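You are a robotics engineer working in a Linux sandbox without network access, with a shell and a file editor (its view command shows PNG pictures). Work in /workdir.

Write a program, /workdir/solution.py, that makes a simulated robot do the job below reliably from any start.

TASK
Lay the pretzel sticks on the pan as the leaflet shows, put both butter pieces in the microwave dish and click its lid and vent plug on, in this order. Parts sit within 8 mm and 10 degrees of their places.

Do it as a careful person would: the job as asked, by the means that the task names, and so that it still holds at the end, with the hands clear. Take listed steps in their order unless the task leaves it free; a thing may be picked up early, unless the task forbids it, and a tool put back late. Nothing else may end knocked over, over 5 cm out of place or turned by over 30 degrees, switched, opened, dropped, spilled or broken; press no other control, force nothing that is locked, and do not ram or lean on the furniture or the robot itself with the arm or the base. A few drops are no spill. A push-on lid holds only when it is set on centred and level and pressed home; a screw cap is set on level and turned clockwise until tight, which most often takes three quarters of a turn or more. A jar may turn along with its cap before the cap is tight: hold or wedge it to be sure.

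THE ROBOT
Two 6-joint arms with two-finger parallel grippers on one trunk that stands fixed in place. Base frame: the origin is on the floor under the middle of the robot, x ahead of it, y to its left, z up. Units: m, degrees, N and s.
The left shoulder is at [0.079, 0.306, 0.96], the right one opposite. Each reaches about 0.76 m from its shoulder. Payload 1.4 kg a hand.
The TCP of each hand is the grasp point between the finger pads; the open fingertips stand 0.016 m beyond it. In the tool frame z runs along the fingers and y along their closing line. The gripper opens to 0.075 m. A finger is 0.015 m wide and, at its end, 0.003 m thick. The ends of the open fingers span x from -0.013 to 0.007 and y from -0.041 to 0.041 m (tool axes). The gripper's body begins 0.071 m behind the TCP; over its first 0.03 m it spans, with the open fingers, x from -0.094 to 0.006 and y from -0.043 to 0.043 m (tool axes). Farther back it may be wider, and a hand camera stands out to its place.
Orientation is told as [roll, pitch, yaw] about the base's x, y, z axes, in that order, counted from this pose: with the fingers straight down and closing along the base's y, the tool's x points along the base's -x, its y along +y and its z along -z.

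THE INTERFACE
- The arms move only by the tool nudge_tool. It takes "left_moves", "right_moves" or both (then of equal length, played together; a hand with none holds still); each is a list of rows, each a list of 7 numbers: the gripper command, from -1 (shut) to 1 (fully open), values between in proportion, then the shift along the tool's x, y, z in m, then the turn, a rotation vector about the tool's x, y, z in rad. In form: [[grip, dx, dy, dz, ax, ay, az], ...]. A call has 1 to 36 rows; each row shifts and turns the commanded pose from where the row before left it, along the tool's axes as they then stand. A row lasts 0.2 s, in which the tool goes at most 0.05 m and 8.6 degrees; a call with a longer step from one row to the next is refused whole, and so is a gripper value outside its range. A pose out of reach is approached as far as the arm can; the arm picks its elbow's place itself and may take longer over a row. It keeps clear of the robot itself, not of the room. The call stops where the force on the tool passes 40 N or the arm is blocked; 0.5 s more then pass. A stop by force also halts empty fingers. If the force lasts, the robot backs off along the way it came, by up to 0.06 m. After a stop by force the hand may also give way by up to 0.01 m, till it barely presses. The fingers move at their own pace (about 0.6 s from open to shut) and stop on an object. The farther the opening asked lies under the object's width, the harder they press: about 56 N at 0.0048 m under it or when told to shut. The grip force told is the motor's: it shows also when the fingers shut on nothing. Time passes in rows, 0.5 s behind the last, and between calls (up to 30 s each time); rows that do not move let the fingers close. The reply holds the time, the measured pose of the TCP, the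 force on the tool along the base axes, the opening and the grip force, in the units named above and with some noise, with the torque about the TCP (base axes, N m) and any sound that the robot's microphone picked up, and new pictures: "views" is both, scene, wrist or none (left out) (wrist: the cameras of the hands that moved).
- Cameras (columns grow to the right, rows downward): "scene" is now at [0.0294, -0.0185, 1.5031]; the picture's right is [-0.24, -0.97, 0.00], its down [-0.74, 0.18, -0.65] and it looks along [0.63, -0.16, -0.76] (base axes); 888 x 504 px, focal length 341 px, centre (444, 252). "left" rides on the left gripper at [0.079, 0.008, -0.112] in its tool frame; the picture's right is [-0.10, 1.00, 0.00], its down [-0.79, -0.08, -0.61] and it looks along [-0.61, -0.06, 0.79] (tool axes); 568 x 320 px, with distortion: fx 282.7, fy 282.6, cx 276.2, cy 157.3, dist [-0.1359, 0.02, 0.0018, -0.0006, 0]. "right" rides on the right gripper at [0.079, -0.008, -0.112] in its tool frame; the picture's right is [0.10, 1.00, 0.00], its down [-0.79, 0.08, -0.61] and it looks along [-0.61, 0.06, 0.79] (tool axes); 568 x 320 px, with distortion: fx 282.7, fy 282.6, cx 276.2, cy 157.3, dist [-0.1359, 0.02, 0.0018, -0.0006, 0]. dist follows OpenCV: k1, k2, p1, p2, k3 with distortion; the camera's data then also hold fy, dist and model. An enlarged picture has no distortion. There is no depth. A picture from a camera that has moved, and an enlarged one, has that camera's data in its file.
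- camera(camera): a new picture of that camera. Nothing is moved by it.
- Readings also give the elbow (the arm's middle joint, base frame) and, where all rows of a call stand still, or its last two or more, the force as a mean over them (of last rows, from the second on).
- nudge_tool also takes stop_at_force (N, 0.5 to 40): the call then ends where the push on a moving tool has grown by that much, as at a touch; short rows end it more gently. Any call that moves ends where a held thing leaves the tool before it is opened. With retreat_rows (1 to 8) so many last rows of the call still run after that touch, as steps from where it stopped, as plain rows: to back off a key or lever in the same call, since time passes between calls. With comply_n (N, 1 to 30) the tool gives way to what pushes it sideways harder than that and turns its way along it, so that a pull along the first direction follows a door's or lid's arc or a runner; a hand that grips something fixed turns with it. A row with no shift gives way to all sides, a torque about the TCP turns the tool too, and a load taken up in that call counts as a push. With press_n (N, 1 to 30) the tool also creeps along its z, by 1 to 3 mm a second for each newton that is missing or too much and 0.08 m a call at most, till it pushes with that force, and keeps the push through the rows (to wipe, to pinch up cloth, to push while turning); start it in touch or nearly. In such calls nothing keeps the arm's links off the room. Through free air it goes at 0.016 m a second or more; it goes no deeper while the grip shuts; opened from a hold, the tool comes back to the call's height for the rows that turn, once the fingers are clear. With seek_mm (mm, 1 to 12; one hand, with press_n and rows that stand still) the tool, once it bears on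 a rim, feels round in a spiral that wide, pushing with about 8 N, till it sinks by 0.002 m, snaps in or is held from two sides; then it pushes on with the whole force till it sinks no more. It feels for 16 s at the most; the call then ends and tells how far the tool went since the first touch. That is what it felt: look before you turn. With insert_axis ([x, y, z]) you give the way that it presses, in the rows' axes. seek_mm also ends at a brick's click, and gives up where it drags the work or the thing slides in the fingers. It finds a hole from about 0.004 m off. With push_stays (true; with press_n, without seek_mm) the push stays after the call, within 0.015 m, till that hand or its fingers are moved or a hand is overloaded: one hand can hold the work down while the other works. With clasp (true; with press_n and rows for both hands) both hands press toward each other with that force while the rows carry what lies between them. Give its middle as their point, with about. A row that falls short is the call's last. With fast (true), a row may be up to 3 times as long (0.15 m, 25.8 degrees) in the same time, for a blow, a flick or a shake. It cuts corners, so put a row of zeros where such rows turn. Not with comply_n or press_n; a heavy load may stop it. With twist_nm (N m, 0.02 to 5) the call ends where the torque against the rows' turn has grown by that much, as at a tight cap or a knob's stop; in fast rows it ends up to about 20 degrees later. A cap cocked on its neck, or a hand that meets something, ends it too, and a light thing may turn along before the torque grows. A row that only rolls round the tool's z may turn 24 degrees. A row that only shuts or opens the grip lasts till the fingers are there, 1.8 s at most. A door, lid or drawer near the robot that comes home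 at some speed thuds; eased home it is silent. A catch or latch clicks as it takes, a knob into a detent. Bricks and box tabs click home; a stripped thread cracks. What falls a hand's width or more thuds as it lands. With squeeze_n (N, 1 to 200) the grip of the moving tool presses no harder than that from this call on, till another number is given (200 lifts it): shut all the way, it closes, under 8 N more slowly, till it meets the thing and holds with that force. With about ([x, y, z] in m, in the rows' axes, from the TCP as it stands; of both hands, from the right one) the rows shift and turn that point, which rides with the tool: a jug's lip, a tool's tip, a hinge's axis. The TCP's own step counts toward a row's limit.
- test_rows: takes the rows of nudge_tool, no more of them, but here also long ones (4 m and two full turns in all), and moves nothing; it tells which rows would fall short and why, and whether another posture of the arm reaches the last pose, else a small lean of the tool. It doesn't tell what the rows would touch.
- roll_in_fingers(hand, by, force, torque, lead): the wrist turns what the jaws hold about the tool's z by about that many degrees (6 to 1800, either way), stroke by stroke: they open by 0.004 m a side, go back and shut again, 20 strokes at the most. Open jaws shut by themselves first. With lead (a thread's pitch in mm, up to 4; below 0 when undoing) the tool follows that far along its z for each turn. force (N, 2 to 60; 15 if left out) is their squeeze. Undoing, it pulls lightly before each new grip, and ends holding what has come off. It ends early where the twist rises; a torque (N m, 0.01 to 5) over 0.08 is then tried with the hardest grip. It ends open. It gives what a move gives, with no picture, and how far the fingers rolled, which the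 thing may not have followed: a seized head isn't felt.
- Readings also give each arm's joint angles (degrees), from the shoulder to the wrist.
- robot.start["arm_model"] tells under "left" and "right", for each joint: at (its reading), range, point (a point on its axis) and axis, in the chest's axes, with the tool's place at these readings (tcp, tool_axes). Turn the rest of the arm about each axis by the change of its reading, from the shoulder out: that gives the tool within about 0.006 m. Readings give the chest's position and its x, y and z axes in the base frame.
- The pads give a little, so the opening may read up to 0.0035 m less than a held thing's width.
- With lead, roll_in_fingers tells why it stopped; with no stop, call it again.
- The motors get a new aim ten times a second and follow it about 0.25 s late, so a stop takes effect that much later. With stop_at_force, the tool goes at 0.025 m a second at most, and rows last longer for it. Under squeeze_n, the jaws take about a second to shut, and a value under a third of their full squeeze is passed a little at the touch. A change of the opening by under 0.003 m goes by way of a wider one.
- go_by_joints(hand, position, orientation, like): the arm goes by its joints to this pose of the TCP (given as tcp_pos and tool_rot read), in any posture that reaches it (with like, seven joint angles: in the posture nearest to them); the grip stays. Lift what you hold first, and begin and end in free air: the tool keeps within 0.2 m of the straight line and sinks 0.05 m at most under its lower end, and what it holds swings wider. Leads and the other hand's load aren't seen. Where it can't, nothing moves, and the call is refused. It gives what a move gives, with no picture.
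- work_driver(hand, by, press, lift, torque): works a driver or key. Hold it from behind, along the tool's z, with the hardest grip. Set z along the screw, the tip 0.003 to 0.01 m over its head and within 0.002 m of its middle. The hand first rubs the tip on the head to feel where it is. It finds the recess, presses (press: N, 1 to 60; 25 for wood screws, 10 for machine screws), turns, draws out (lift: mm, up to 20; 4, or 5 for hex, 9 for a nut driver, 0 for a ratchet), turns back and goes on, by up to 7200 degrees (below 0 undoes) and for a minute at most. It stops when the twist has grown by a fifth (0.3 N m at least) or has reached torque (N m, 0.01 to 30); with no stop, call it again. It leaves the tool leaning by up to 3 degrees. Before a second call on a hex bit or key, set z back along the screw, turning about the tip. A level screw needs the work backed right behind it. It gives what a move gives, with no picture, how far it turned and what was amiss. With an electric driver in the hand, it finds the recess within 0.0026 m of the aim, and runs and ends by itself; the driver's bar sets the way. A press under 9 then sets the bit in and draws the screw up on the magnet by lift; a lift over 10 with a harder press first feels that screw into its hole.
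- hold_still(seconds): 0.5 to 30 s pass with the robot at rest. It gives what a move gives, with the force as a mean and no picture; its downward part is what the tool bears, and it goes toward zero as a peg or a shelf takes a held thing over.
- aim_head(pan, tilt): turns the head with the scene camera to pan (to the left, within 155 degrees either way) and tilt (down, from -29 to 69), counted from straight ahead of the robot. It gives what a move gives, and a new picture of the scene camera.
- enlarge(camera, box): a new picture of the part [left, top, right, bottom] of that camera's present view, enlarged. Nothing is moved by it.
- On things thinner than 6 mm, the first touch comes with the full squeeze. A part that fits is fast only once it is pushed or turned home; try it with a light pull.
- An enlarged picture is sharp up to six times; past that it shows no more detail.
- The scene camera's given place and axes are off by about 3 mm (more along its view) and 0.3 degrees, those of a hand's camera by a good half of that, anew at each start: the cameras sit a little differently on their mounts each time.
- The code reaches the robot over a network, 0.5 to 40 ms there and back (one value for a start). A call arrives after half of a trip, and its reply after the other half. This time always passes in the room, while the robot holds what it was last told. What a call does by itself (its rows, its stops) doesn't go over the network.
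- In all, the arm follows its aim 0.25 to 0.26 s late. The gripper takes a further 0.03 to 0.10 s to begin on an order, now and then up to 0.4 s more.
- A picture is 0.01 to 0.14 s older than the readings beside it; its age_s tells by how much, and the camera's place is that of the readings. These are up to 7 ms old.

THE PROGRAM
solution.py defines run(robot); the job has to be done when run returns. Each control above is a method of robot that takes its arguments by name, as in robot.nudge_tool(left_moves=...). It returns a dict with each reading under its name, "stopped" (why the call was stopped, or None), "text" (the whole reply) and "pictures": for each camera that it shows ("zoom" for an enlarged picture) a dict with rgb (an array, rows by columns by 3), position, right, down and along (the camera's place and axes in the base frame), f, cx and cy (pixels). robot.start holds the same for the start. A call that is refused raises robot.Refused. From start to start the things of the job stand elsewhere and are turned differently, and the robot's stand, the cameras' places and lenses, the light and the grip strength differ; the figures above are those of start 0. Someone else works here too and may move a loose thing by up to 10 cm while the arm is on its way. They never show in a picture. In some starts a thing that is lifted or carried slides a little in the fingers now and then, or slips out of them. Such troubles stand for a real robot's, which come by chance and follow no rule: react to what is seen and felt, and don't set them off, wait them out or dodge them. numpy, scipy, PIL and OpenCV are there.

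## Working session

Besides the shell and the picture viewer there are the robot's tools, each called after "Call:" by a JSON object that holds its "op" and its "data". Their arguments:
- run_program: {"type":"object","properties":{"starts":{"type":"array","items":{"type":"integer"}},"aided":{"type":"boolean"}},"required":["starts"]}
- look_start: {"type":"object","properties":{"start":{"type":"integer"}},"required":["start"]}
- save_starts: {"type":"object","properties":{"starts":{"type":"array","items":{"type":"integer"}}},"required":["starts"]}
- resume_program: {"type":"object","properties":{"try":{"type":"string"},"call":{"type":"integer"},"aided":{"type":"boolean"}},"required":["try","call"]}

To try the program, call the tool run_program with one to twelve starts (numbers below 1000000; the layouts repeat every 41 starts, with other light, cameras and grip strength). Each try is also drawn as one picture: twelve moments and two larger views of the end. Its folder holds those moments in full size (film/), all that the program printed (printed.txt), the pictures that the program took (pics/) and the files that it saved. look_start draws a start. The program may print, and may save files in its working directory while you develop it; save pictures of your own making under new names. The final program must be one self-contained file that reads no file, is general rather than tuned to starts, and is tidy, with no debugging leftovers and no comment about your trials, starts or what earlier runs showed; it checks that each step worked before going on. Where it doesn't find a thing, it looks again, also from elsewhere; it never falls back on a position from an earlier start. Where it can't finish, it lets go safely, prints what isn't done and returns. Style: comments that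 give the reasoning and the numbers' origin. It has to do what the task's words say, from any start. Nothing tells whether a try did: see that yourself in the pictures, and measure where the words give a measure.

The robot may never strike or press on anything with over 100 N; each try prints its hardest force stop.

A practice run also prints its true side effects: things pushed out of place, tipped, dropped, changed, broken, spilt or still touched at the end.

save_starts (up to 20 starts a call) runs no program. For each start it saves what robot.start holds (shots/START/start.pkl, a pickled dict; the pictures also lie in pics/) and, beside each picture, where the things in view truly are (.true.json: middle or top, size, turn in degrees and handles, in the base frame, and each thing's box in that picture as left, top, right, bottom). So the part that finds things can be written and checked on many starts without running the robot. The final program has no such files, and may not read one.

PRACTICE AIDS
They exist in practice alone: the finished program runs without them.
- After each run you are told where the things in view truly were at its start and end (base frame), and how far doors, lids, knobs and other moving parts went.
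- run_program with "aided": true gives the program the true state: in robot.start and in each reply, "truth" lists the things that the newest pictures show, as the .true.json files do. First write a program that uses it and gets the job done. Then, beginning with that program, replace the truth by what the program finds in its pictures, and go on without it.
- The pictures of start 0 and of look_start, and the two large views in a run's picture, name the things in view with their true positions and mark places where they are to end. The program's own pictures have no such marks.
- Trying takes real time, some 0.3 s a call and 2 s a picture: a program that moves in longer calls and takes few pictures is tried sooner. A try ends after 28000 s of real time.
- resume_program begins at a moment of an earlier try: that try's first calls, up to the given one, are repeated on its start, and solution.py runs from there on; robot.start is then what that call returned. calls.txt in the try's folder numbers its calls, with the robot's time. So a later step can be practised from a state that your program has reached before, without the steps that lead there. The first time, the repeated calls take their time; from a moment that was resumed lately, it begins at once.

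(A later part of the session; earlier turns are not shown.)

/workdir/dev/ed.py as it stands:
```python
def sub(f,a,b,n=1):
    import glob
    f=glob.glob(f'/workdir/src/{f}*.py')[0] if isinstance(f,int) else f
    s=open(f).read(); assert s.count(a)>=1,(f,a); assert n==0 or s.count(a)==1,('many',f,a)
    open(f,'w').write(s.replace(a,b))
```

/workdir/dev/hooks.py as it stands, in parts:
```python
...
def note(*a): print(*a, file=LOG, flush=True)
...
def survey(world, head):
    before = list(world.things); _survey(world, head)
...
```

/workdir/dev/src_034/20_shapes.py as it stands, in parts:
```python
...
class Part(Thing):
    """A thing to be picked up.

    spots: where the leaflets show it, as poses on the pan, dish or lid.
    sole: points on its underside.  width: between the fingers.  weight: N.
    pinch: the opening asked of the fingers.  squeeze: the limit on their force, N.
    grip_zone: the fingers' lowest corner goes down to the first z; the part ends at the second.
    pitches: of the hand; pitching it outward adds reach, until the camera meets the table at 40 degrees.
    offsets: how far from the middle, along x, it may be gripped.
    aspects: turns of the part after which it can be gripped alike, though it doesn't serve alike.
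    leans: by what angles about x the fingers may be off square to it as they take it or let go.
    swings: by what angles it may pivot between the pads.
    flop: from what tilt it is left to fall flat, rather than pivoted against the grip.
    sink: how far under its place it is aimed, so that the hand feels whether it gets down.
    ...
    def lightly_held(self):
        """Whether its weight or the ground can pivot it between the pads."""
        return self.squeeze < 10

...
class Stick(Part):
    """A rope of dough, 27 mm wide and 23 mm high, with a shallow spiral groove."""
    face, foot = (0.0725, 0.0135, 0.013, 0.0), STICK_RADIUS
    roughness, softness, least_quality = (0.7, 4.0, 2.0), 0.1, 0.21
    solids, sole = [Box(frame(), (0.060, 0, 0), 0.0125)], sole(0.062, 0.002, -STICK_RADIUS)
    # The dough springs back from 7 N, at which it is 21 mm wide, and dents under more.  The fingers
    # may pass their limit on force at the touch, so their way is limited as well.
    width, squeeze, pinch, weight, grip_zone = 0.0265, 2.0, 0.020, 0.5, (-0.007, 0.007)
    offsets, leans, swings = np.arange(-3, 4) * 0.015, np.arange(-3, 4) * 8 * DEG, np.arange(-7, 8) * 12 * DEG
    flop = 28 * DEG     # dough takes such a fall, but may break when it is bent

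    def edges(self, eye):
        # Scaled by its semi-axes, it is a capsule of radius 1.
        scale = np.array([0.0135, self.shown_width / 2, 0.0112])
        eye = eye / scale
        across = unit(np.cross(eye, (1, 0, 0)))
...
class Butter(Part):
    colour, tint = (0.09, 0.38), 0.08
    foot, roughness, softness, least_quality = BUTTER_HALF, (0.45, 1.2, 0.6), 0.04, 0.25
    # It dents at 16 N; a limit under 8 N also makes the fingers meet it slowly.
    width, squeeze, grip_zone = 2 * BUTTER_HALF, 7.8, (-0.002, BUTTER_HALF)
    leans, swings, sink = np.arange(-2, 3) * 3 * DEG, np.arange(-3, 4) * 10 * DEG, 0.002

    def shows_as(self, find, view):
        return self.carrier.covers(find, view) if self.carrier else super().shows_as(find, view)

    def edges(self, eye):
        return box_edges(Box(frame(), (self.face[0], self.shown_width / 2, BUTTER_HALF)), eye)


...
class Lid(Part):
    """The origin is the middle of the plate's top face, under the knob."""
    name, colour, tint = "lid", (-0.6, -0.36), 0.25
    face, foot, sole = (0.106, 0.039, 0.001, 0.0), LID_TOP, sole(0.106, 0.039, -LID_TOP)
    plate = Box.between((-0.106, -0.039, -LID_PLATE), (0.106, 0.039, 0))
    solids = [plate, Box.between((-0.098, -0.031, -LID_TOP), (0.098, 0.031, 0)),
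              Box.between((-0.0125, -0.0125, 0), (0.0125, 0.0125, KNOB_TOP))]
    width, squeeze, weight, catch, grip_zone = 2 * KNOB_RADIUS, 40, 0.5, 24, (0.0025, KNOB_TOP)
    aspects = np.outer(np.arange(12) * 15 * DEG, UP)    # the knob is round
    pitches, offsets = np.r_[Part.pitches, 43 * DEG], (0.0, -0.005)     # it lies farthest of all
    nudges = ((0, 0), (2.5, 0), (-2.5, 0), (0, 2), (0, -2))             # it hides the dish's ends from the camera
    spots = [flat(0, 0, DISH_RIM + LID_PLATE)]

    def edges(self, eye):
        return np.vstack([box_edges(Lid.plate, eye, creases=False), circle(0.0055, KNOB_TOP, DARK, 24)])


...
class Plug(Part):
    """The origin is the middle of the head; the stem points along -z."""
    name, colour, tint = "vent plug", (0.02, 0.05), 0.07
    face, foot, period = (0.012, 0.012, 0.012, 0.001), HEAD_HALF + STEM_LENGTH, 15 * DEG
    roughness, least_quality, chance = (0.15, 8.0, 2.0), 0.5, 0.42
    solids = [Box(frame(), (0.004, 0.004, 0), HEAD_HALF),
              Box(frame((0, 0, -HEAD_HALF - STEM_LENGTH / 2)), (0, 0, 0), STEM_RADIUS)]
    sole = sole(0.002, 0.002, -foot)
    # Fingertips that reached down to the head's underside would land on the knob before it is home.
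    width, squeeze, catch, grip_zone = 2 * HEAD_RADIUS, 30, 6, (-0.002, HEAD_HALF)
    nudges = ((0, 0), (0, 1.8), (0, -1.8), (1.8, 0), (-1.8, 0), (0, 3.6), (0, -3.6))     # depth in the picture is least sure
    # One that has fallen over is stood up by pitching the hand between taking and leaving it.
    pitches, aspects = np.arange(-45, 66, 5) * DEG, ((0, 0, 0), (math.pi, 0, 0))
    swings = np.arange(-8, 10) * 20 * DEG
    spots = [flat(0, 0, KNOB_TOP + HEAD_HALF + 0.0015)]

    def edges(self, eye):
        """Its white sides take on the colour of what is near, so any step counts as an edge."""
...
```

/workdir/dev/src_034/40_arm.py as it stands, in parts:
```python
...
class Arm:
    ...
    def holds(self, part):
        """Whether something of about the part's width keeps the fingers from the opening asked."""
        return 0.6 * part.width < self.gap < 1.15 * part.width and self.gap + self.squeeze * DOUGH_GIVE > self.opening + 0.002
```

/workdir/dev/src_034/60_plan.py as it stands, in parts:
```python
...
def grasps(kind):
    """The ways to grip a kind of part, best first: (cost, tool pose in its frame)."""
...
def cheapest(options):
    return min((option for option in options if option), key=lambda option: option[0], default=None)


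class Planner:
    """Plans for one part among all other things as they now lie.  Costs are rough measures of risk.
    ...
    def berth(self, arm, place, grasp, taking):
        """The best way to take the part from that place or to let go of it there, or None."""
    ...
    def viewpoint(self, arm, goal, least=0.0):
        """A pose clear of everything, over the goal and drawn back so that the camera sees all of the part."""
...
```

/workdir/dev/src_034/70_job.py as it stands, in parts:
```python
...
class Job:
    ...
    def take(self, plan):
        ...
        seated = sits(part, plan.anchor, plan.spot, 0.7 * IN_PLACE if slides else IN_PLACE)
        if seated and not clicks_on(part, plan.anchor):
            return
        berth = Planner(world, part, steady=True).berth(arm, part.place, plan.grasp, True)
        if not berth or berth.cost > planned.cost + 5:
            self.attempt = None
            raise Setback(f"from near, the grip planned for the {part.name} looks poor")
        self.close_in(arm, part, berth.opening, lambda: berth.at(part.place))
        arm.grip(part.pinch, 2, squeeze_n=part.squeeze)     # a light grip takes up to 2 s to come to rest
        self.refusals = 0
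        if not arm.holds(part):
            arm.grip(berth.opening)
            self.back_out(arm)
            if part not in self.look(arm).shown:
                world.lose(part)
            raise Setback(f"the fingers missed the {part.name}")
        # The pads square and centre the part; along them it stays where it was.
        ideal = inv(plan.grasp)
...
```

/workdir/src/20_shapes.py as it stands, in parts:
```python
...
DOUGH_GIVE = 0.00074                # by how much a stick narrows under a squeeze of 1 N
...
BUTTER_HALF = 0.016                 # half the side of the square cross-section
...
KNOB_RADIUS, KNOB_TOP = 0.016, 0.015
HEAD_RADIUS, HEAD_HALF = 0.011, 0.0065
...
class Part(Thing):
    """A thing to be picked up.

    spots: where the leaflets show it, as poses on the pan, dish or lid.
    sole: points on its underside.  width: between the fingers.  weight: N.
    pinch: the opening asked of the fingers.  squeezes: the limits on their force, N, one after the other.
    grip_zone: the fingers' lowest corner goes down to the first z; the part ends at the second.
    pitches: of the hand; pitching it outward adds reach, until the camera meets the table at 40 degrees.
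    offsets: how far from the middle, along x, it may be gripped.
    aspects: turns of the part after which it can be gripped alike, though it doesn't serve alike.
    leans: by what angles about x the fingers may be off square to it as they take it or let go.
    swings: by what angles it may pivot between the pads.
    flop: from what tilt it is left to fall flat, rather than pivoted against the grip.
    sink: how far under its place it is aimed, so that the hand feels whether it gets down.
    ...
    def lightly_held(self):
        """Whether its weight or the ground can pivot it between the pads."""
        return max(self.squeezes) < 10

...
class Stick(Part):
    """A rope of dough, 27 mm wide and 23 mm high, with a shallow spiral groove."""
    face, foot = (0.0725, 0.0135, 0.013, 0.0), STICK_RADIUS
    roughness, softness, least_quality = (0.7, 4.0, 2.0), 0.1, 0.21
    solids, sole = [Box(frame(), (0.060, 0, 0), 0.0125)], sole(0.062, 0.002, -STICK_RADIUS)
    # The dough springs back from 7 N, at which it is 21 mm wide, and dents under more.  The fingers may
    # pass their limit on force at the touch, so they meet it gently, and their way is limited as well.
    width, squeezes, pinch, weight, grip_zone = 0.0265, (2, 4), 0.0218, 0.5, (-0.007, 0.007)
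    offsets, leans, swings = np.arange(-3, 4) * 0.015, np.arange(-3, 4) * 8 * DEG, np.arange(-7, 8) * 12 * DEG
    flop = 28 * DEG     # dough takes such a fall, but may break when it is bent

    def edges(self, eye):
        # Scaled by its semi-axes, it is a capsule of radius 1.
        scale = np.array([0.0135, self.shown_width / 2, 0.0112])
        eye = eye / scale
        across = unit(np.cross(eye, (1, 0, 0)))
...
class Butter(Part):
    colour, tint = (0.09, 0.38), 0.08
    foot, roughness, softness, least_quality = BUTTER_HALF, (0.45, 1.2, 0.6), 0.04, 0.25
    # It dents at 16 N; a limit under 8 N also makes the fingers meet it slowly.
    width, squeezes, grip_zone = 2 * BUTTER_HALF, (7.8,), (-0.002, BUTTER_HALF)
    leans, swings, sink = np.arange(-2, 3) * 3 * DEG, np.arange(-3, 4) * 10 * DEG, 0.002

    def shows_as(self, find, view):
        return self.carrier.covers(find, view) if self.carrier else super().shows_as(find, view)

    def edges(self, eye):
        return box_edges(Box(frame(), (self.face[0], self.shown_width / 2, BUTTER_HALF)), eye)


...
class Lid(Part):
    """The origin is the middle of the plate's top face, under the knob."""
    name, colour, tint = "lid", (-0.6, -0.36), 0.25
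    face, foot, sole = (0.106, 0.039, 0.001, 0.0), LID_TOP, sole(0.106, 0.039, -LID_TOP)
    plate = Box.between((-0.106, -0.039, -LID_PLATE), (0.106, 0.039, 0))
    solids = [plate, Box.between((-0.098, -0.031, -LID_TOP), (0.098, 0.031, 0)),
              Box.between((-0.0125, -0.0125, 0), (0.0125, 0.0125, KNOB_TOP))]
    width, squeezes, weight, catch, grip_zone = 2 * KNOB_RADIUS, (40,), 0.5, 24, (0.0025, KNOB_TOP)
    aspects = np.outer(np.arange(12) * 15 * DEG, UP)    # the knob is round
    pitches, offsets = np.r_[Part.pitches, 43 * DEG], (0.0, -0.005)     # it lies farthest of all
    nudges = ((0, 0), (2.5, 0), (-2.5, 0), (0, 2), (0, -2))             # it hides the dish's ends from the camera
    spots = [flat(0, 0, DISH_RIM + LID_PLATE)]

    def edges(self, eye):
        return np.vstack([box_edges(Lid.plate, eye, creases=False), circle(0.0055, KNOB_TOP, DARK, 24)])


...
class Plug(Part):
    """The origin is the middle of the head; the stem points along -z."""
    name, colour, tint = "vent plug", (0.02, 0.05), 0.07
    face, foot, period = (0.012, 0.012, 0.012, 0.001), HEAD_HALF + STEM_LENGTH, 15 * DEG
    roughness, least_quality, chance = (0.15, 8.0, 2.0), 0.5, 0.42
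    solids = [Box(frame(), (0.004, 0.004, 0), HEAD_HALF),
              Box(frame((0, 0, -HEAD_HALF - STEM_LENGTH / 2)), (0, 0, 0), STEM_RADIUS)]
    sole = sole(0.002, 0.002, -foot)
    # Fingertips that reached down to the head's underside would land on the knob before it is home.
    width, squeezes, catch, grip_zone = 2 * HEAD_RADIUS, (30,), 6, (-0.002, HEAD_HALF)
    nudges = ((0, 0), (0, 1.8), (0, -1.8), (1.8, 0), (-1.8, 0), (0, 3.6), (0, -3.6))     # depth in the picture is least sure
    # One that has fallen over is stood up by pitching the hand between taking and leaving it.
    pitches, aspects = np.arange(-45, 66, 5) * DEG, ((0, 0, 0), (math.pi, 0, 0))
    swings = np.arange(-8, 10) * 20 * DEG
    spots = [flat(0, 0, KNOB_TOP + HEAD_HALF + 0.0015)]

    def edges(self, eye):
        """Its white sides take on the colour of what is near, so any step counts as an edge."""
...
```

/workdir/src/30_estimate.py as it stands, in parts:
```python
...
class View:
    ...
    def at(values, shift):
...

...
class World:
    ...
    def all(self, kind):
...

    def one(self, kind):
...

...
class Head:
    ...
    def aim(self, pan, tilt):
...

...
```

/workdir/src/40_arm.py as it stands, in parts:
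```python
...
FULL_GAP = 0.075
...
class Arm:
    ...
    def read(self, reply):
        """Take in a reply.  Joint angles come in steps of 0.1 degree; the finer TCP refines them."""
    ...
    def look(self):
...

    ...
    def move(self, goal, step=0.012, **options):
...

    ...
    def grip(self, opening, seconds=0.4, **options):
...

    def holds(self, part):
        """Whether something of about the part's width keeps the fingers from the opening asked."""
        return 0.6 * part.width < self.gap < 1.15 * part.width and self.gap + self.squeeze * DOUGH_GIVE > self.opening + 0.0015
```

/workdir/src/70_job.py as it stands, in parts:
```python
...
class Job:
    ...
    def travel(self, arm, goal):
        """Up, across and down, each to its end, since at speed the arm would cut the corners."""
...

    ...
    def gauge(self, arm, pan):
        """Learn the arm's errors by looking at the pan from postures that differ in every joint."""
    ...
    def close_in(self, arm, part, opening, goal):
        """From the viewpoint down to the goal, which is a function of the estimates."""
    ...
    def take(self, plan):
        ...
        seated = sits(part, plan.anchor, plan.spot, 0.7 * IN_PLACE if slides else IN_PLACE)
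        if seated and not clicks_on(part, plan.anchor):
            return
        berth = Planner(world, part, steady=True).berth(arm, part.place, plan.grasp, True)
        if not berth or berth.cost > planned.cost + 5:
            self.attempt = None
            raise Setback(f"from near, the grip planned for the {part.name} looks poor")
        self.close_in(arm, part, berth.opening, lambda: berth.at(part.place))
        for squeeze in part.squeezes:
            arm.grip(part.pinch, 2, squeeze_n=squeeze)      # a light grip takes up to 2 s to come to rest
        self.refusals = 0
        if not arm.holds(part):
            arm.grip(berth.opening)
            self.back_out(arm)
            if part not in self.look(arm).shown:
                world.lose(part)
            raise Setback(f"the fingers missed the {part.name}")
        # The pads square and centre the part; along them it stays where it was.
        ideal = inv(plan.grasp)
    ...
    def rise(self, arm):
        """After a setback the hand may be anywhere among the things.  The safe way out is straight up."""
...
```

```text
truly, at the start (base frame, m): fluted pan middle [0.42, -0.063, 0.734], turned -92.0 degrees; salted pretzel stick middle [0.41, 0.439, 0.751], turned 0.0 degrees; rye pretzel stick middle [0.291, 0.255, 0.737], turned 98.0 degrees; salted pretzel stick middle [0.414, 0.392, 0.751], turned -1.0 degrees; rye pretzel stick middle [0.405, 0.345, 0.751], turned 1.0 degrees; salted pretzel stick middle [0.401, 0.246, 0.751], turned -173.0 degrees; rye pretzel stick middle [0.302, 0.136, 0.748], turned -10.0 degrees; salted pretzel stick middle [0.413, 0.298, 0.751], turned 0.0 degrees; microwave dish middle [0.396, -0.352, 0.748], turned -88.0 degrees; whole butter stick middle [0.292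, -0.397, 0.747], turned -95.0 degrees; half butter stick middle [0.303, -0.276, 0.747], turned -95.0 degrees; microwave dish lid middle [0.495, -0.355, 0.737], turned -90.0 degrees; vent plug middle [0.299, -0.017, 0.736], turned 75.0 degrees; butter board middle [0.296, -0.352, 0.728], turned -95.0 degrees; plug rest middle [0.277, -0.16, 0.731], turned -90.0 degrees; dough board middle [0.41, 0.298, 0.732], turned -90.0 degrees
truly, at the end (base frame, m): fluted pan middle [0.479, -0.06, 0.734], turned -93.0 degrees; salted pretzel stick middle [0.41, 0.442, 0.751], turned -1.0 degrees; rye pretzel stick middle [0.291, 0.255, 0.737], turned 98.0 degrees; salted pretzel stick middle [0.414, 0.391, 0.751], turned -1.0 degrees; rye pretzel stick middle [0.405, 0.345, 0.751], turned 1.0 degrees; salted pretzel stick middle [0.471, -0.184, 0.741], turned 177.0 degrees; rye pretzel stick middle [0.302, 0.136, 0.748], turned -10.0 degrees; salted pretzel stick middle [0.477, -0.101, 0.741], turned -3.0 degrees; microwave dish middle [0.396, -0.352, 0.748], turned -88.0 degrees; whole butter stick middle [0.292, -0.397, 0.747], turned -95.0 degrees; half butter stick middle [0.303, -0.276, 0.747], turned -95.0 degrees; microwave dish lid middle [0.495, -0.355, 0.737], turned -90.0 degrees; vent plug middle [0.299, -0.017, 0.736], turned 75.0 degrees; caddy handle middle [0.292, -0.605, 0.751], turned 0.0 degrees; caddy slat middle [0.347, -0.6, 0.753], turned -90.0 degrees; butter board middle [0.296, -0.352, 0.728], turned -95.0 degrees
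Setback: the pan was moved while the arms were being calibrated on it
Setback: the left arm stopped in row 5 (left hand): the held thing left the tool; the commanded pose is now the measured one
Setback: the left arm stopped in row 6 (left hand): the held thing left the tool; the commanded pose is now the measured one
Setback: the left arm stopped in row 4 (left hand): the held thing left the tool; the commanded pose is now the measured one
Setback: the left arm stopped in row 5 (left hand): the held thing left the tool; the commanded pose is now the measured one
Setback: the left arm stopped in row 7 (left hand): the held thing left the tool; the commanded pose is now the measured one
Setback: the left arm stopped in row 5 (left hand): the held thing left the tool; the commanded pose is now the measured one
Setback: the left arm stopped in row 5 (left hand): the held thing left the tool; the commanded pose is now the measured one
Setback: the salted stick is not where it was expected
Setback: the left arm stopped in row 5 (left hand): the held thing left the tool; the commanded pose is now the measured one
Setback: the fingers missed the salted stick
Setback: the left arm stopped in row 3 (left hand): the held thing left the tool; the commanded pose is now the measured one
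Setback: the fingers missed the salted stick
Setback: the salted stick is not where it was expected
Not done: the salted stick, and all that comes after it.

start 135: the program ran to its end; ended at 937 s after 340 calls; force stops 0; side effects: salted stick broken; picture: runs/035_start135/film.png
truly, at the start (base frame, m): fluted pan middle [0.558, -0.117, 0.734], turned -92.0 degrees; salted pretzel stick middle [0.56, 0.389, 0.751], turned 0.0 degrees; rye pretzel stick middle [0.561, 0.201, 0.751], turned -1.0 degrees; salted pretzel stick middle [0.606, 0.342, 0.751], turned 178.0 degrees; rye pretzel stick middle [0.555, 0.295, 0.751], turned 1.0 degrees; salted pretzel stick middle [0.556, 0.154, 0.751], turned 1.0 degrees; rye pretzel stick middle [0.473, 0.085, 0.751], turned 8.0 degrees; salted pretzel stick middle [0.434, 0.27, 0.737], turned 101.0 degrees; microwave dish middle [0.541, -0.399, 0.748], turned -89.0 degrees; whole butter stick middle [0.456, -0.459, 0.747], turned -87.0 degrees; half butter stick middle [0.45, -0.337, 0.747], turned -87.0 degrees; microwave dish lid middle [0.652, -0.402, 0.737], turned -87.0 degrees; vent plug middle [0.386, -0.502, 0.736], turned -28.0 degrees; plug rest middle [0.427, -0.21, 0.731], turned -90.0 degrees; butter board middle [0.454, -0.414, 0.728], turned -87.0 degrees; dough board middle [0.56, 0.248, 0.732], turned -90.0 degrees
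truly, at the end (base frame, m): fluted pan middle [0.558, -0.117, 0.734], turned -92.0 degrees; salted pretzel stick middle [0.558, -0.076, 0.741], turned -2.0 degrees; rye pretzel stick middle [0.561, 0.201, 0.751], turned -1.0 degrees; salted pretzel stick middle [0.606, 0.339, 0.751], turned 178.0 degrees; rye pretzel stick middle [0.555, 0.295, 0.751], turned 1.0 degrees; salted pretzel stick middle [0.56, -0.158, 0.741], turned 178.0 degrees; rye pretzel stick middle [0.473, 0.085, 0.751], turned 8.0 degrees; salted pretzel stick middle [0.556, -0.24, 0.741], turned -2.0 degrees; microwave dish middle [0.541, -0.399, 0.748], turned -89.0 degrees; whole butter stick middle [0.456, -0.459, 0.747], turned -87.0 degrees; half butter stick middle [0.45, -0.337, 0.747], turned -87.0 degrees; microwave dish lid middle [0.652, -0.402, 0.737], turned -87.0 degrees; vent plug middle [0.386, -0.502, 0.736], turned -28.0 degrees; caddy handle middle [0.442, -0.655, 0.751], turned 0.0 degrees; butter board middle [0.454, -0.414, 0.728], turned -87.0 degrees; caddy slat middle [0.497, -0.65, 0.753], turned -90.0 degrees
Setback: the right arm stopped in row 5 (right hand): the held thing left the tool; the commanded pose is now the measured one
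Setback: the left arm stopped in row 6 (left hand): the held thing left the tool; the commanded pose is now the measured one
Setback: the fingers missed the salted stick
Setback: from near, the grip planned for the salted stick looks poor
Setback: from near, the grip planned for the salted stick looks poor
Setback: the fingers missed the salted stick
Setback: from near, the grip planned for the salted stick looks poor
Setback: the fingers missed the salted stick
Setback: the fingers missed the salted stick
Setback: the fingers missed the salted stick
Setback: the salted stick is not where it was expected
Not done: the salted stick, and all that comes after it.

start 136: the program ran to its end; ended at 680 s after 245 calls; force stops 0; side effects: salted stick broken; picture: runs/035_start136/film.png
truly, at the start (base frame, m): fluted pan middle [0.469, 0.004, 0.734], turned -87.0 degrees; salted pretzel stick middle [0.469, 0.494, 0.751], turned 3.0 degrees; rye pretzel stick middle [0.48, 0.306, 0.751], turned 2.0 degrees; salted pretzel stick middle [0.476, 0.447, 0.751], turned 2.0 degrees; rye pretzel stick middle [0.469, 0.4, 0.751], turned 4.0 degrees; salted pretzel stick middle [0.316, 0.246, 0.737], turned 104.0 degrees; rye pretzel stick middle [0.488, 0.212, 0.751], turned 2.0 degrees; salted pretzel stick middle [0.479, 0.353, 0.751], turned 3.0 degrees; microwave dish middle [0.447, -0.288, 0.748], turned -95.0 degrees; whole butter stick middle [0.34, -0.272, 0.747], turned 108.0 degrees; half butter stick middle [0.298, 0.087, 0.741], turned 131.0 degrees; microwave dish lid middle [0.553, -0.292, 0.737], turned -87.0 degrees; vent plug middle [0.327, -0.026, 0.736], turned -44.0 degrees; plug rest middle [0.327, -0.11, 0.731], turned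 -90.0 degrees; butter board middle [0.333, -0.291, 0.728], turned -83.0 degrees; dough board middle [0.477, 0.353, 0.732], turned -87.0 degrees
truly, at the end (base frame, m): fluted pan middle [0.469, 0.004, 0.734], turned -87.0 degrees; salted pretzel stick middle [0.464, 0.047, 0.741], turned 2.0 degrees; rye pretzel stick middle [0.48, 0.306, 0.751], turned 2.0 degrees; salted pretzel stick middle [0.468, -0.037, 0.741], turned 3.0 degrees; rye pretzel stick middle [0.469, 0.4, 0.751], turned 4.0 degrees; salted pretzel stick middle [0.476, -0.118, 0.741], turned 3.0 degrees; rye pretzel stick middle [0.488, 0.212, 0.751], turned 2.0 degrees; salted pretzel stick middle [0.479, 0.352, 0.751], turned 4.0 degrees; microwave dish middle [0.447, -0.288, 0.748], turned -95.0 degrees; whole butter stick middle [0.34, -0.272, 0.747], turned 108.0 degrees; half butter stick middle [0.298, 0.087, 0.741], turned 131.0 degrees; microwave dish lid middle [0.553, -0.292, 0.737], turned -87.0 degrees; vent plug middle [0.327, -0.026, 0.736], turned -44.0 degrees; caddy handle middle [0.342, -0.555, 0.751], turned 0.0 degrees; caddy slat middle [0.397, -0.55, 0.753], turned -90.0 degrees; caddy slat middle [0.442, -0.55, 0.753], turned -90.0 degrees
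Setback: the left arm stopped in row 4 (left hand): the held thing left the tool; the commanded pose is now the measured one
Setback: the left arm stopped in row 4 (left hand): the held thing left the tool; the commanded pose is now the measured one
Setback: the left arm stopped in row 7 (left hand): the held thing left the tool; the commanded pose is now the measured one
Setback: the left arm stopped in row 6 (left hand): the held thing left the tool; the commanded pose is now the measured one
Setback: the left arm stopped in row 4 (left hand): the held thing left the tool; the commanded pose is now the measured one
Setback: from near, the grip planned for the salted stick looks poor
Setback: from near, the grip planned for the salted stick looks poor
Setback: from near, the grip planned for the salted stick looks poor
Setback: from near, the grip planned for the salted stick looks poor
Setback: from near, the grip planned for the salted stick looks poor
Setback: from near, the grip planned for the salted stick looks poor
Not done: the salted stick, and all that comes after it.

start 141: the program ran to its end; ended at 1516 s after 474 calls; force stops 0; side effects: salted stick broken; salted stick broken; picture: runs/035_start141/film.png
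truly, at the start (base frame, m): fluted pan middle [0.526, -0.171, 0.734], turned -90.0 degrees; salted pretzel stick middle [0.51, 0.339, 0.751], turned 0.0 degrees; rye pretzel stick middle [0.511, 0.151, 0.751], turned -1.0 degrees; salted pretzel stick middle [0.514, 0.292, 0.751], turned -1.0 degrees; rye pretzel stick middle [0.505, 0.245, 0.751], turned 1.0 degrees; salted pretzel stick middle [0.506, 0.104, 0.751], turned 1.0 degrees; rye pretzel stick middle [0.376, 0.091, 0.737], turned 92.0 degrees; salted pretzel stick middle [0.513, 0.198, 0.751], turned 0.0 degrees; microwave dish middle [0.493, -0.463, 0.748], turned -89.0 degrees; whole butter stick middle [0.392, -0.528, 0.747], turned -126.0 degrees; half butter stick middle [0.395, -0.394, 0.747], turned 31.0 degrees; microwave dish lid middle [0.595, -0.455, 0.737], turned -90.0 degrees; vent plug middle [0.367, -0.085, 0.736], turned 144.0 degrees; plug rest middle [0.377, -0.26, 0.731], turned -90.0 degrees; dough board middle [0.51, 0.198, 0.732], turned -90.0 degrees; butter board middle [0.39, -0.455, 0.728], turned -90.0 degrees
truly, at the end (base frame, m): fluted pan middle [0.526, -0.171, 0.734], turned -90.0 degrees; salted pretzel stick middle [0.527, -0.213, 0.741], turned 0.0 degrees; rye pretzel stick middle [0.511, 0.152, 0.751], turned -1.0 degrees; salted pretzel stick middle [0.366, 0.28, 0.737], turned -90.0 degrees; rye pretzel stick middle [0.505, 0.246, 0.751], turned 1.0 degrees; salted pretzel stick middle [0.505, 0.104, 0.751], turned 2.0 degrees; rye pretzel stick middle [0.376, 0.091, 0.737], turned 92.0 degrees; salted pretzel stick middle [0.527, -0.294, 0.741], turned 179.0 degrees; microwave dish middle [0.493, -0.463, 0.748], turned -89.0 degrees; whole butter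 stick middle [0.392, -0.528, 0.747], turned -126.0 degrees; half butter stick middle [0.395, -0.394, 0.747], turned 31.0 degrees; microwave dish lid middle [0.595, -0.455, 0.737], turned -90.0 degrees; vent plug middle [0.367, -0.085, 0.736], turned 144.0 degrees; dough board middle [0.51, 0.199, 0.732], turned -90.0 degrees; leaflet middle [0.716, 0.024, 0.83], turned -90.0 degrees; plug rest middle [0.377, -0.26, 0.731], turned -90.0 degrees
Setback: the right arm stopped in row 5 (right hand): the held thing left the tool; the commanded pose is now the measured one
Setback: the right arm stopped in row 5 (right hand): the held thing left the tool; the commanded pose is now the measured one
Setback: the salted stick is not where it was expected
Setback: the salted stick is not where it was expected
Setback: the salted stick is not where it was expected
Setback: the fingers missed the salted stick
Setback: the fingers missed the salted stick
Setback: from near, the grip planned for the salted stick looks poor
Setback: the right arm stopped in row 9 (right hand): the held thing left the tool; the commanded pose is now the measured one
Setback: the fingers missed the salted stick
Setback: the fingers missed the salted stick
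Setback: the fingers missed the salted stick
Setback: the fingers missed the salted stick
Setback: the fingers missed the salted stick
Setback: the fingers missed the salted stick
Setback: the fingers missed the salted stick
Setback: the fingers missed the salted stick
Setback: the salted stick is not where it was expected
CRASH

start 151: the program ran to its end; ended at 699 s after 260 calls; force stops 0; side effects: none; picture: runs/035_start151/film.png
truly, at the start (base frame, m): fluted pan middle [0.513, 0.034, 0.734], turned -89.0 degrees; salted pretzel stick middle [0.44, 0.549, 0.751], turned 12.0 degrees; rye pretzel stick middle [0.545, 0.357, 0.751], turned -175.0 degrees; salted pretzel stick middle [0.615, 0.503, 0.737], turned -89.0 degrees; rye pretzel stick middle [0.505, 0.445, 0.751], turned 1.0 degrees; salted pretzel stick middle [0.376, 0.365, 0.737], turned 71.0 degrees; rye pretzel stick middle [0.512, 0.293, 0.751], turned 8.0 degrees; salted pretzel stick middle [0.381, 0.152, 0.737], turned -96.0 degrees; microwave dish middle [0.49, -0.255, 0.748], turned -90.0 degrees; whole butter stick middle [0.374, -0.287, 0.747], turned 108.0 degrees; half butter stick middle [0.398, -0.165, 0.747], turned -142.0 degrees; microwave dish lid middle [0.588, -0.276, 0.737], turned -91.0 degrees; vent plug middle [0.326, 0.02, 0.736], turned 109.0 degrees; plug rest middle [0.377, -0.06, 0.731], turned -90.0 degrees; butter board middle [0.39, -0.255, 0.728], turned -90.0 degrees; dough board middle [0.51, 0.398, 0.732], turned -90.0 degrees
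truly, at the end (base frame, m): fluted pan middle [0.513, 0.035, 0.734], turned -89.0 degrees; salted pretzel stick middle [0.512, -0.005, 0.741], turned 1.0 degrees; rye pretzel stick middle [0.545, 0.357, 0.751], turned -175.0 degrees; salted pretzel stick middle [0.615, 0.503, 0.737], turned -89.0 degrees; rye pretzel stick middle [0.505, 0.445, 0.751], turned 1.0 degrees; salted pretzel stick middle [0.376, 0.365, 0.737], turned 71.0 degrees; rye pretzel stick middle [0.512, 0.293, 0.751], turned 8.0 degrees; salted pretzel stick middle [0.515, -0.088, 0.741], turned -179.0 degrees; microwave dish middle [0.49, -0.255, 0.748], turned -90.0 degrees; whole butter stick middle [0.374, -0.287, 0.747], turned 108.0 degrees; half butter stick middle [0.398, -0.165, 0.747], turned -142.0 degrees; microwave dish lid middle [0.588, -0.276, 0.737], turned -91.0 degrees; vent plug middle [0.326, 0.02, 0.736], turned 109.0 degrees; caddy handle middle [0.392, -0.505, 0.751], turned 0.0 degrees; caddy slat middle [0.447, -0.5, 0.753], turned -90.0 degrees; caddy slat middle [0.492, -0.5, 0.753], turned -90.0 degrees
Setback: the left arm stopped in row 7 (left hand): the held thing left the tool; the commanded pose is now the measured one
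Setback: the left arm stopped in row 5 (left hand): the held thing left the tool; the commanded pose is now the measured one
Setback: the left arm stopped in row 5 (left hand): the held thing left the tool; the commanded pose is now the measured one
Setback: the left arm stopped in row 5 (left hand): the held thing left the tool; the commanded pose is now the measured one
Setback: the left arm stopped in row 6 (left hand): the held thing left the tool; the commanded pose is now the measured one
Setback: the left arm stopped in row 5 (left hand): the held thing left the tool; the commanded pose is now the measured one
Setback: the left arm stopped in row 3 (left hand): the held thing left the tool; the commanded pose is now the measured one
Setback: the left arm stopped in row 3 (left hand): the held thing left the tool; the commanded pose is now the measured one
Setback: the left arm stopped in row 5 (left hand): the held thing left the tool; the commanded pose is now the measured one
Setback: the left arm stopped in row 3 (left hand): the held thing left the tool; the commanded pose is now the measured one
Not done: the salted stick, and all that comes after it.

start 160: the program ran to its end; ended at 1475 s after 446 calls; force stops 0; side effects: salted stick broken; picture: runs/035_start160/film.png
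truly, at the start (base frame, m): fluted pan middle [0.485, -0.066, 0.734], turned -88.0 degrees; salted pretzel stick middle [0.324, 0.362, 0.737], turned 80.0 degrees; rye pretzel stick middle [0.427, 0.244, 0.751], turned -5.0 degrees; salted pretzel stick middle [0.498, 0.426, 0.751], turned 11.0 degrees; rye pretzel stick middle [0.428, 0.339, 0.751], turned -3.0 degrees; salted pretzel stick middle [0.418, 0.198, 0.751], turned -3.0 degrees; rye pretzel stick middle [0.311, 0.14, 0.737], turned -93.0 degrees; salted pretzel stick middle [0.432, 0.291, 0.751], turned -5.0 degrees; microwave dish middle [0.443, -0.361, 0.748], turned -86.0 degrees; whole butter stick middle [0.341, -0.391, 0.747], turned -89.0 degrees; half butter stick middle [0.323, -0.253, 0.747], turned -48.0 degrees; microwave dish lid middle [0.545, -0.355, 0.737], turned -90.0 degrees; vent plug middle [0.314, -0.023, 0.736], turned 94.0 degrees; dough board middle [0.429, 0.291, 0.732], turned -94.0 degrees; butter board middle [0.34, -0.346, 0.728], turned -89.0 degrees; plug rest middle [0.327, -0.16, 0.731], turned -90.0 degrees
truly, at the end (base frame, m): fluted pan middle [0.485, -0.065, 0.734], turned -88.0 degrees; salted pretzel stick middle [0.481, -0.024, 0.741], turned 2.0 degrees; rye pretzel stick middle [0.427, 0.244, 0.751], turned -5.0 degrees; salted pretzel stick middle [0.505, 0.418, 0.751], turned 21.0 degrees; rye pretzel stick middle [0.428, 0.338, 0.751], turned -3.0 degrees; salted pretzel stick middle [0.485, -0.106, 0.741], turned 2.0 degrees; rye pretzel stick middle [0.311, 0.14, 0.737], turned -93.0 degrees; salted pretzel stick middle [0.489, -0.191, 0.741], turned 2.0 degrees; microwave dish middle [0.443, -0.361, 0.748], turned -86.0 degrees; whole butter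 stick middle [0.341, -0.391, 0.747], turned -89.0 degrees; half butter stick middle [0.323, -0.253, 0.747], turned -48.0 degrees; microwave dish lid middle [0.545, -0.355, 0.737], turned -90.0 degrees; vent plug middle [0.314, -0.023, 0.736], turned 94.0 degrees; caddy handle middle [0.342, -0.605, 0.751], turned 0.0 degrees; caddy slat middle [0.397, -0.6, 0.753], turned -90.0 degrees; butter board middle [0.34, -0.346, 0.728], turned -89.0 degrees
Setback: the right arm stopped in row 5 (right hand): the held thing left the tool; the commanded pose is now the measured one
Setback: the left arm stopped in row 5 (left hand): the held thing left the tool; the commanded pose is now the measured one
Setback: the left arm stopped in row 3 (left hand): the held thing left the tool; the commanded pose is now the measured one
Setback: the left arm stopped in row 5 (left hand): the held thing left the tool; the commanded pose is now the measured one
Setback: the salted stick is not where it was expected
Setback: the salted stick is not where it was expected
Setback: the salted stick is not where it was expected
Setback: the fingers didn't get down beside the salted stick
Setback: the fingers didn't get down beside the salted stick
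Setback: the fingers didn't get down beside the salted stick
Setback: the left arm stopped in row 3 (left hand): the held thing left the tool; the commanded pose is now the measured one
Setback: the fingers didn't get down beside the salted stick
Setback: the fingers didn't get down beside the salted stick
Setback: the fingers didn't get down beside the salted stick
Setback: the fingers missed the salted stick
Setback: from near, the grip planned for the salted stick looks poor
Setback: the salted stick is not where it was expected
Setback: the fingers missed the salted stick
Setback: no salted stick is to be seen
Setback: the fingers missed the salted stick
Setback: the salted stick is not where it was expected
Setback: the fingers missed the salted stick
CRASH

start 164: the program ran to its end; ended at 583 s after 198 calls; force stops 0; side effects: salted stick broken; picture: runs/035_start164/film.png
truly, at the start (base frame, m): fluted pan middle [0.531, -0.096, 0.734], turned -91.0 degrees; salted pretzel stick middle [0.465, 0.412, 0.751], turned 12.0 degrees; rye pretzel stick middle [0.533, 0.212, 0.751], turned -1.0 degrees; salted pretzel stick middle [0.535, 0.353, 0.751], turned -1.0 degrees; rye pretzel stick middle [0.415, 0.302, 0.746], turned -1.0 degrees; salted pretzel stick middle [0.381, -0.075, 0.737], turned 97.0 degrees; rye pretzel stick middle [0.525, 0.156, 0.751], turned 172.0 degrees; salted pretzel stick middle [0.534, 0.259, 0.751], turned 0.0 degrees; microwave dish middle [0.496, -0.404, 0.748], turned -92.0 degrees; whole butter stick middle [0.396, -0.437, 0.747], turned -95.0 degrees; half butter stick middle [0.391, -0.332, 0.747], turned 82.0 degrees; microwave dish lid middle [0.595, -0.405, 0.737], turned -90.0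 degrees; vent plug middle [0.33, -0.319, 0.736], turned 46.0 degrees; plug rest middle [0.377, -0.21, 0.731], turned -90.0 degrees; butter board middle [0.399, -0.392, 0.728], turned -95.0 degrees; dough board middle [0.532, 0.259, 0.732], turned -90.0 degrees
truly, at the end (base frame, m): fluted pan middle [0.531, -0.096, 0.734], turned -91.0 degrees; salted pretzel stick middle [0.465, 0.412, 0.751], turned 12.0 degrees; rye pretzel stick middle [0.533, 0.212, 0.751], turned -1.0 degrees; salted pretzel stick middle [0.535, 0.353, 0.751], turned -1.0 degrees; rye pretzel stick middle [0.415, 0.302, 0.746], turned -1.0 degrees; salted pretzel stick middle [0.382, -0.075, 0.737], turned 97.0 degrees; rye pretzel stick middle [0.525, 0.156, 0.751], turned 172.0 degrees; salted pretzel stick middle [0.534, 0.259, 0.751], turned 0.0 degrees; microwave dish middle [0.496, -0.404, 0.748], turned -92.0 degrees; whole butter stick middle [0.396, -0.437, 0.747], turned -95.0 degrees; half butter stick middle [0.391, -0.332, 0.747], turned 82.0 degrees; microwave dish lid middle [0.595, -0.405, 0.737], turned -90.0 degrees; vent plug middle [0.33, -0.319, 0.736], turned 46.0 degrees; caddy handle middle [0.392, -0.655, 0.751], turned 0.0 degrees; butter board middle [0.399, -0.392, 0.728], turned -95.0 degrees; caddy slat middle [0.447, -0.65, 0.753], turned -90.0 degrees
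Setback: the right arm stopped in row 6 (right hand): the held thing left the tool; the commanded pose is now the measured one
Setback: the right arm stopped in row 3 (right hand): the held thing left the tool; the commanded pose is now the measured one
Setback: the right arm stopped in row 5 (right hand): the held thing left the tool; the commanded pose is now the measured one
Setback: the right arm stopped in row 5 (right hand): the held thing left the tool; the commanded pose is now the measured one
Setback: the right arm stopped in row 3 (right hand): the held thing left the tool; the commanded pose is now the measured one
Setback: the right arm stopped in row 7 (right hand): the held thing left the tool; the commanded pose is now the measured one
Setback: the right arm stopped in row 5 (right hand): the held thing left the tool; the commanded pose is now the measured one
Setback: the salted stick is not where it was expected
Setback: the salted stick is not where it was expected
Setback: the fingers missed the salted stick
Not done: the salted stick, and all that comes after it.

start 178: the program ran to its end; ended at 734 s after 253 calls; force stops 0; side effects: salted stick broken; salted stick broken; picture: runs/035_start178/film.png
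truly, at the start (base frame, m): fluted pan middle [0.47, -0.005, 0.734], turned -90.0 degrees; salted pretzel stick middle [0.46, 0.489, 0.751], turned 0.0 degrees; rye pretzel stick middle [0.329, 0.034, 0.737], turned 92.0 degrees; salted pretzel stick middle [0.464, 0.442, 0.751], turned -1.0 degrees; rye pretzel stick middle [0.337, 0.39, 0.737], turned 101.0 degrees; salted pretzel stick middle [0.456, 0.254, 0.751], turned 1.0 degrees; rye pretzel stick middle [0.452, 0.157, 0.737], turned -180.0 degrees; salted pretzel stick middle [0.479, 0.353, 0.751], turned 0.0 degrees; microwave dish middle [0.441, -0.286, 0.748], turned -88.0 degrees; whole butter stick middle [0.31, -0.317, 0.746], turned 99.0 degrees; half butter stick middle [0.664, -0.049, 0.741], turned 36.0 degrees; microwave dish lid middle [0.545, -0.305, 0.737], turned -90.0 degrees; vent plug middle [0.33, 0.264, 0.736], turned -127.0 degrees; plug rest middle [0.327, -0.11, 0.731], turned -90.0 degrees; butter board middle [0.348, -0.303, 0.728], turned -94.0 degrees; dough board middle [0.46, 0.348, 0.732], turned -90.0 degrees
truly, at the end (base frame, m): fluted pan middle [0.471, -0.005, 0.734], turned -90.0 degrees; salted pretzel stick middle [0.46, 0.489, 0.751], turned 0.0 degrees; rye pretzel stick middle [0.329, 0.034, 0.737], turned 92.0 degrees; salted pretzel stick middle [0.47, -0.127, 0.741], turned 0.0 degrees; rye pretzel stick middle [0.337, 0.39, 0.737], turned 101.0 degrees; salted pretzel stick middle [0.456, 0.254, 0.751], turned 2.0 degrees; rye pretzel stick middle [0.452, 0.158, 0.737], turned 180.0 degrees; salted pretzel stick middle [0.479, 0.351, 0.751], turned 0.0 degrees; microwave dish middle [0.441, -0.286, 0.748], turned -88.0 degrees; whole butter stick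 middle [0.31, -0.317, 0.746], turned 99.0 degrees; half butter stick middle [0.664, -0.049, 0.741], turned 36.0 degrees; microwave dish lid middle [0.545, -0.305, 0.737], turned -90.0 degrees; vent plug middle [0.33, 0.264, 0.736], turned -127.0 degrees; caddy handle middle [0.342, -0.555, 0.751], turned 0.0 degrees; caddy slat middle [0.397, -0.55, 0.753], turned -90.0 degrees; caddy slat middle [0.442, -0.55, 0.753], turned -90.0 degrees
Setback: the left arm stopped in row 7 (left hand): the held thing left the tool; the commanded pose is now the measured one
Setback: the left arm stopped in row 4 (left hand): the held thing left the tool; the commanded pose is now the measured one
Setback: the left arm stopped in row 3 (left hand): the held thing left the tool; the commanded pose is now the measured one
Setback: from near, the grip planned for the salted stick looks poor
Setback: the fingers missed the salted stick
Setback: the salted stick is not where it was expected
Setback: from near, the grip planned for the salted stick looks poor
Setback: the left arm stopped in row 5 (left hand): the held thing left the tool; the commanded pose is now the measured one
Setback: the left arm stopped in row 5 (left hand): the held thing left the tool; the commanded pose is now the measured one
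Setback: the fingers missed the salted stick
Setback: the fingers missed the salted stick
Setback: the fingers missed the salted stick
Not done: the salted stick, and all that comes after it.
```

```bash
cd /workdir && python3 - <<'E'
import glob,re,collections
first=[];second=[]
for f in sorted(glob.glob('runs/035_start*/log.txt')):
    L=open(f).read().split('\n'); out=[]
    for i,l in enumerate(L):
        m=re.match(r"   grip (\d+) \((0\.0218), 2\) \{'squeeze_n': ([\d.]+)\} gap ([\d.]+) ([\d.]+)",l)
        if m: out.append(('|' if m[3]=='2' else '>')+m[4]+'/'+m[5]+'!'*('left the tool' in L[i-1]))
        elif l.startswith('SETBACK') and 'left the' in l and not L[i+1].startswith('   grip'): out.append('SLIP')
    print(f[14:-8],''.join(out)[:230])
E
grep -A30 Traceback runs/035_start129/log.txt | grep -vE '^\s+[~^]+$' | tail -12 | cut -c1-160; for s in 141 160; do grep -E "Error" runs/035_start$s/log.txt; done
```

```text
126 |24.8/2.0>22.6/4.0!|23.7/1.9>23.3/2.6|24.1/2.9>22.6/2.7|24.8/0.8>24.8/0.1!|24.1/2.1>22.6/3.6|22.9/2.3>22.2/0.0!|21.8/0.0>21.8/0.1|21.8/0.1>21.8/0.1|21.8/0.0>21.8/0.6|21.8/0.0>21.8/0.1|21.5/0.1>21.5/0.1|21.1/0.1>21.1/0.0
127 |22.2/5.5>22.2/4.9|24.6/1.6>25.0/0.0!|22.2/4.7>22.2/4.7|22.2/4.6>22.2/5.2|22.2/3.7>22.2/3.5|22.6/4.2>22.6/3.8|22.2/6.0>22.2/5.6|24.2/1.8>23.0/3.0!|24.6/1.7>25.0/0.0!|23.8/1.7>22.6/3.5
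129 
132 |22.0/4.9>22.0/4.9|22.8/4.4>22.8/3.8|22.2/5.2>22.2/4.9|22.4/4.4>22.4/4.3|22.4/4.7>22.4/4.4|24.5/1.6>21.5/0.1!|22.4/4.1>22.4/4.1|21.9/0.6>21.9/0.1|21.7/0.2>21.7/0.1|21.7/0.2>21.7/0.1|22.2/0.1>22.2/0.1|21.5/0.0>21.5/0.5|22.2/0.0>22.
134 |22.7/3.4>22.7/4.2|24.1/1.9>22.0/3.1!|25.2/0.1!|24.5/1.6>25.2/0.0!|23.4/3.1>23.4/2.7|24.8/4.0!|24.5/2.0>24.8/0.0!|24.5/0.1!|23.1/4.4!|24.8/0.0!|21.0/0.1>21.0/0.1|23.1/1.3>22.4/1.5!|22.0/0.1>22.0/0.0
135 |22.0/5.4>22.0/5.3|22.0/4.7>22.0/5.0|23.5/2.4>23.5/3.2|22.0/5.7!|22.9/4.0>22.9/3.6|24.4/0.0!|22.6/3.5>22.6/3.6|21.2/0.9>21.2/0.2|22.3/0.1>22.3/0.0|21.2/0.1>21.2/0.1|22.0/0.5>22.0/0.0|22.0/0.1>22.0/0.1
136 |22.1/4.7>22.1/4.7|22.8/3.9>22.8/4.0SLIP|22.8/4.5>22.8/3.5|22.8/4.3>22.8/4.3|24.8/2.0>23.1/5.1!|23.8/1.7>32.6/0.2!|24.8/1.4!|21.8/1.7!
141 |25.0/0.1!|24.4/1.3>21.6/0.1!|22.1/0.0>22.1/0.0|21.1/0.1>21.1/0.1|22.1/5.0>22.1/5.7|22.9/3.4>22.9/3.8|22.1/5.5>22.1/5.3|24.2/1.5>32.8/0.1!|21.3/1.9>21.3/1.6|21.3/1.1>21.3/1.6|22.9/4.2>22.9/3.9|22.9/4.2>22.9/3.5|21.3/1.5>21.3/1.7|2
151 |22.0/5.2>22.0/4.7|22.0/4.8>22.0/5.0|24.3/1.1>22.4/3.8!|24.7/0.2!|24.7/0.0!|24.5/0.1!|24.3/3.9!|24.3/1.0>24.3/0.0!|23.6/2.3>24.7/0.8!|23.6/2.0>22.6/2.9!|21.9/4.1!|23.8/2.1>24.9/0.0!
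160 |21.8/4.9!|22.1/4.9!|22.1/5.5>22.1/4.5|23.8/2.3>25.0/0.0!|24.2/1.9>21.6/0.2!|23.5/1.5>22.3/4.3!|23.5/2.4>22.3/3.3|21.8/0.0>21.8/0.1|22.1/4.6>22.1/5.0|22.6/0.1>22.6/0.0|22.6/0.1>22.6/0.0|21.1/0.1>21.1/0.1
164 |23.9/2.5>22.6/2.4!|23.7/1.7>25.0/0.0!|21.8/4.5!|23.4/2.0>25.0/0.0!|23.1/1.8>22.1/2.6!|22.1/2.6!|21.3/0.1!|21.8/0.3>21.8/0.3
178 |23.8/2.2>21.6/1.3!|24.5/1.8>22.0/0.0!|22.9/3.1>22.9/4.1|23.9/2.2>25.4/0.2!|21.6/0.1>21.6/0.1|19.4/4.2!|24.8/0.1!|21.8/1.0>21.8/0.9|20.9/0.1>22.0/0.0|22.0/0.1>22.0/0.0
  File "solution.py", line 1979, in calibrate
    survey(world, self.head)
  File "solution.py", line 2456, in survey
    before = list(world.things); _survey(world, head)
  File "solution.py", line 1474, in survey
    world.corner = find_corner(head.wide)
  File "solution.py", line 1274, in find_corner
    return np.array([xs[front], ys[columns[-1]]])
IndexError: index -1 is out of bounds for axis 0 with size 0

TRUTH sa[-489 -68 17 y-2 t0] ry[-298 4 17 y-2 t0] sa[-374 -148 3 y8 t0] ry[-392 1 17 y0 t0] sa[-251 -2 17 y0 t0] ry[-205 5 17 y-2 t0] sa[-345 7 17 y-2 t0] wh[24
END calls 34 t=186 cpu 31
    if s.n > 680 or time.time() - T0 > 3500: raise KeyError('dev abort')
KeyError: 'dev abort'
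    if s.n > 680 or time.time() - T0 > 3500: raise KeyError('dev abort')
KeyError: 'dev abort'
```

```bash
cd /workdir && head -c 900 runs/018_start*/printed.txt | cut -c1-300 | head -24; cat > /tmp/e.py <<'E'
exec(open('dev/ed.py').read())
sub(20,'''squeezes: the limits on their force, N, one after the other.''','''squeeze: the limit on their force, N.''')
sub(20,"return max(self.squeezes) < 10","return self.squeeze < 10")
sub(20,"width, squeezes, pinch, weight, grip_zone = 0.0265, (2, 4), 0.0218,","width, squeeze, pinch, weight, grip_zone = 0.0265, 2.0, 0.020,")
sub(20,"width, squeezes, grip_zone = 2 * BUTTER_HALF, (7.8,),","width, squeeze, grip_zone = 2 * BUTTER_HALF, 7.8,")
sub(20,"width, squeezes, weight, catch, grip_zone = 2 * KNOB_RADIUS, (40,),","width, squeeze, weight, catch, grip_zone = 2 * KNOB_RADIUS, 40,")
sub(20,"width, squeezes, catch, grip_zone = 2 * HEAD_RADIUS, (30,),","width, squeeze, catch, grip_zone = 2 * HEAD_RADIUS, 30,")
sub(40,"> self.opening + 0.0015","> self.opening + 0.002")
sub(70,'''        for squeeze in part.squeezes:
            arm.grip(part.pinch, 2, squeeze_n=squeeze)      # a light grip takes up to 2 s to come to rest
''','''        arm.grip(part.pinch, 2, squeeze_n=part.squeeze)     # a light grip takes up to 2 s to come to rest
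''')
E
python3 /tmp/e.py; cat > dev/gripx.py <<'E'
# ---- grip experiment ----
import random
METHODS = [(0.020, 2), (0.0, 2), (0.0, 1), (0.020, 1), (0.017, 1.5)]
def _do(s):
    rnd = random.Random(str(s.robot.start['left_contact_force']))
    for arm in s.arms: arm.move(arm.park, 0.045)
    s.head.aim(0, 58); survey(s.world, s.head); arm = s.arms[0]; s.gauge(arm, s.world.one(Pan))
    for part in s.world.all(Stick):
        try:
            pl = Planner(s.world, part)
            opts = [(c + b.cost, g) for c, g in grasps(type(part))[:12] for b in [pl.berth(arm, part.place, g, True)] if b]
            if not opts or time.time() - T0 > 620: continue
            g = cheapest(opts)[1]; arm.opening = FULL_GAP
            s.travel(arm, Planner(s.world).viewpoint(arm, pl.berth(arm, part.place, g, True).at(part.place)))
            s.look(arm, part, doubtful=part)
            b = Planner(s.world, part, steady=True).berth(arm, part.place, g, True)
            if not b: continue
            s.close_in(arm, part, b.opening, lambda: b.at(part.place))
            for k in range(30):
                m = rnd.randrange(len(METHODS)); g0 = arm.gap; ev = ''
                try: arm.grip(METHODS[m][0], 2, squeeze_n=METHODS[m][1])
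                except Setback as e: ev = '!'
                w = arm.gap + arm.squeeze * DOUGH_GIVE
                note('GX', m, k, '%.1f %.1f %.1f %.1f' % (g0 * 1e3, arm.gap * 1e3, arm.squeeze, w * 1e3), ev or '-')
                arm.grip(b.opening)
                if w < 0.0245 or ev or time.time() - T0 > 700: break
        except Setback: pass
        s.rise(arm)
Job.do = _do
E
./build.sh dev/hooks.py dev/gripx.py; cat build.sh
```

```text
==> runs/018_start44/printed.txt <==

==> runs/018_start45/printed.txt <==

==> runs/018_start71/printed.txt <==
2510 solution.py
#!/bin/bash
# build.sh [dev files...] : concatenates src/*.py (and dev hooks) into solution.py
out=${OUT:-solution.py}
: > $out
first=1
for f in src/*.py "$@"; do
  [ $first = 1 ] || printf '\n\n' >> $out
  first=0
  cat $f >> $out
done
python3 -m py_compile $out && wc -l $out
```

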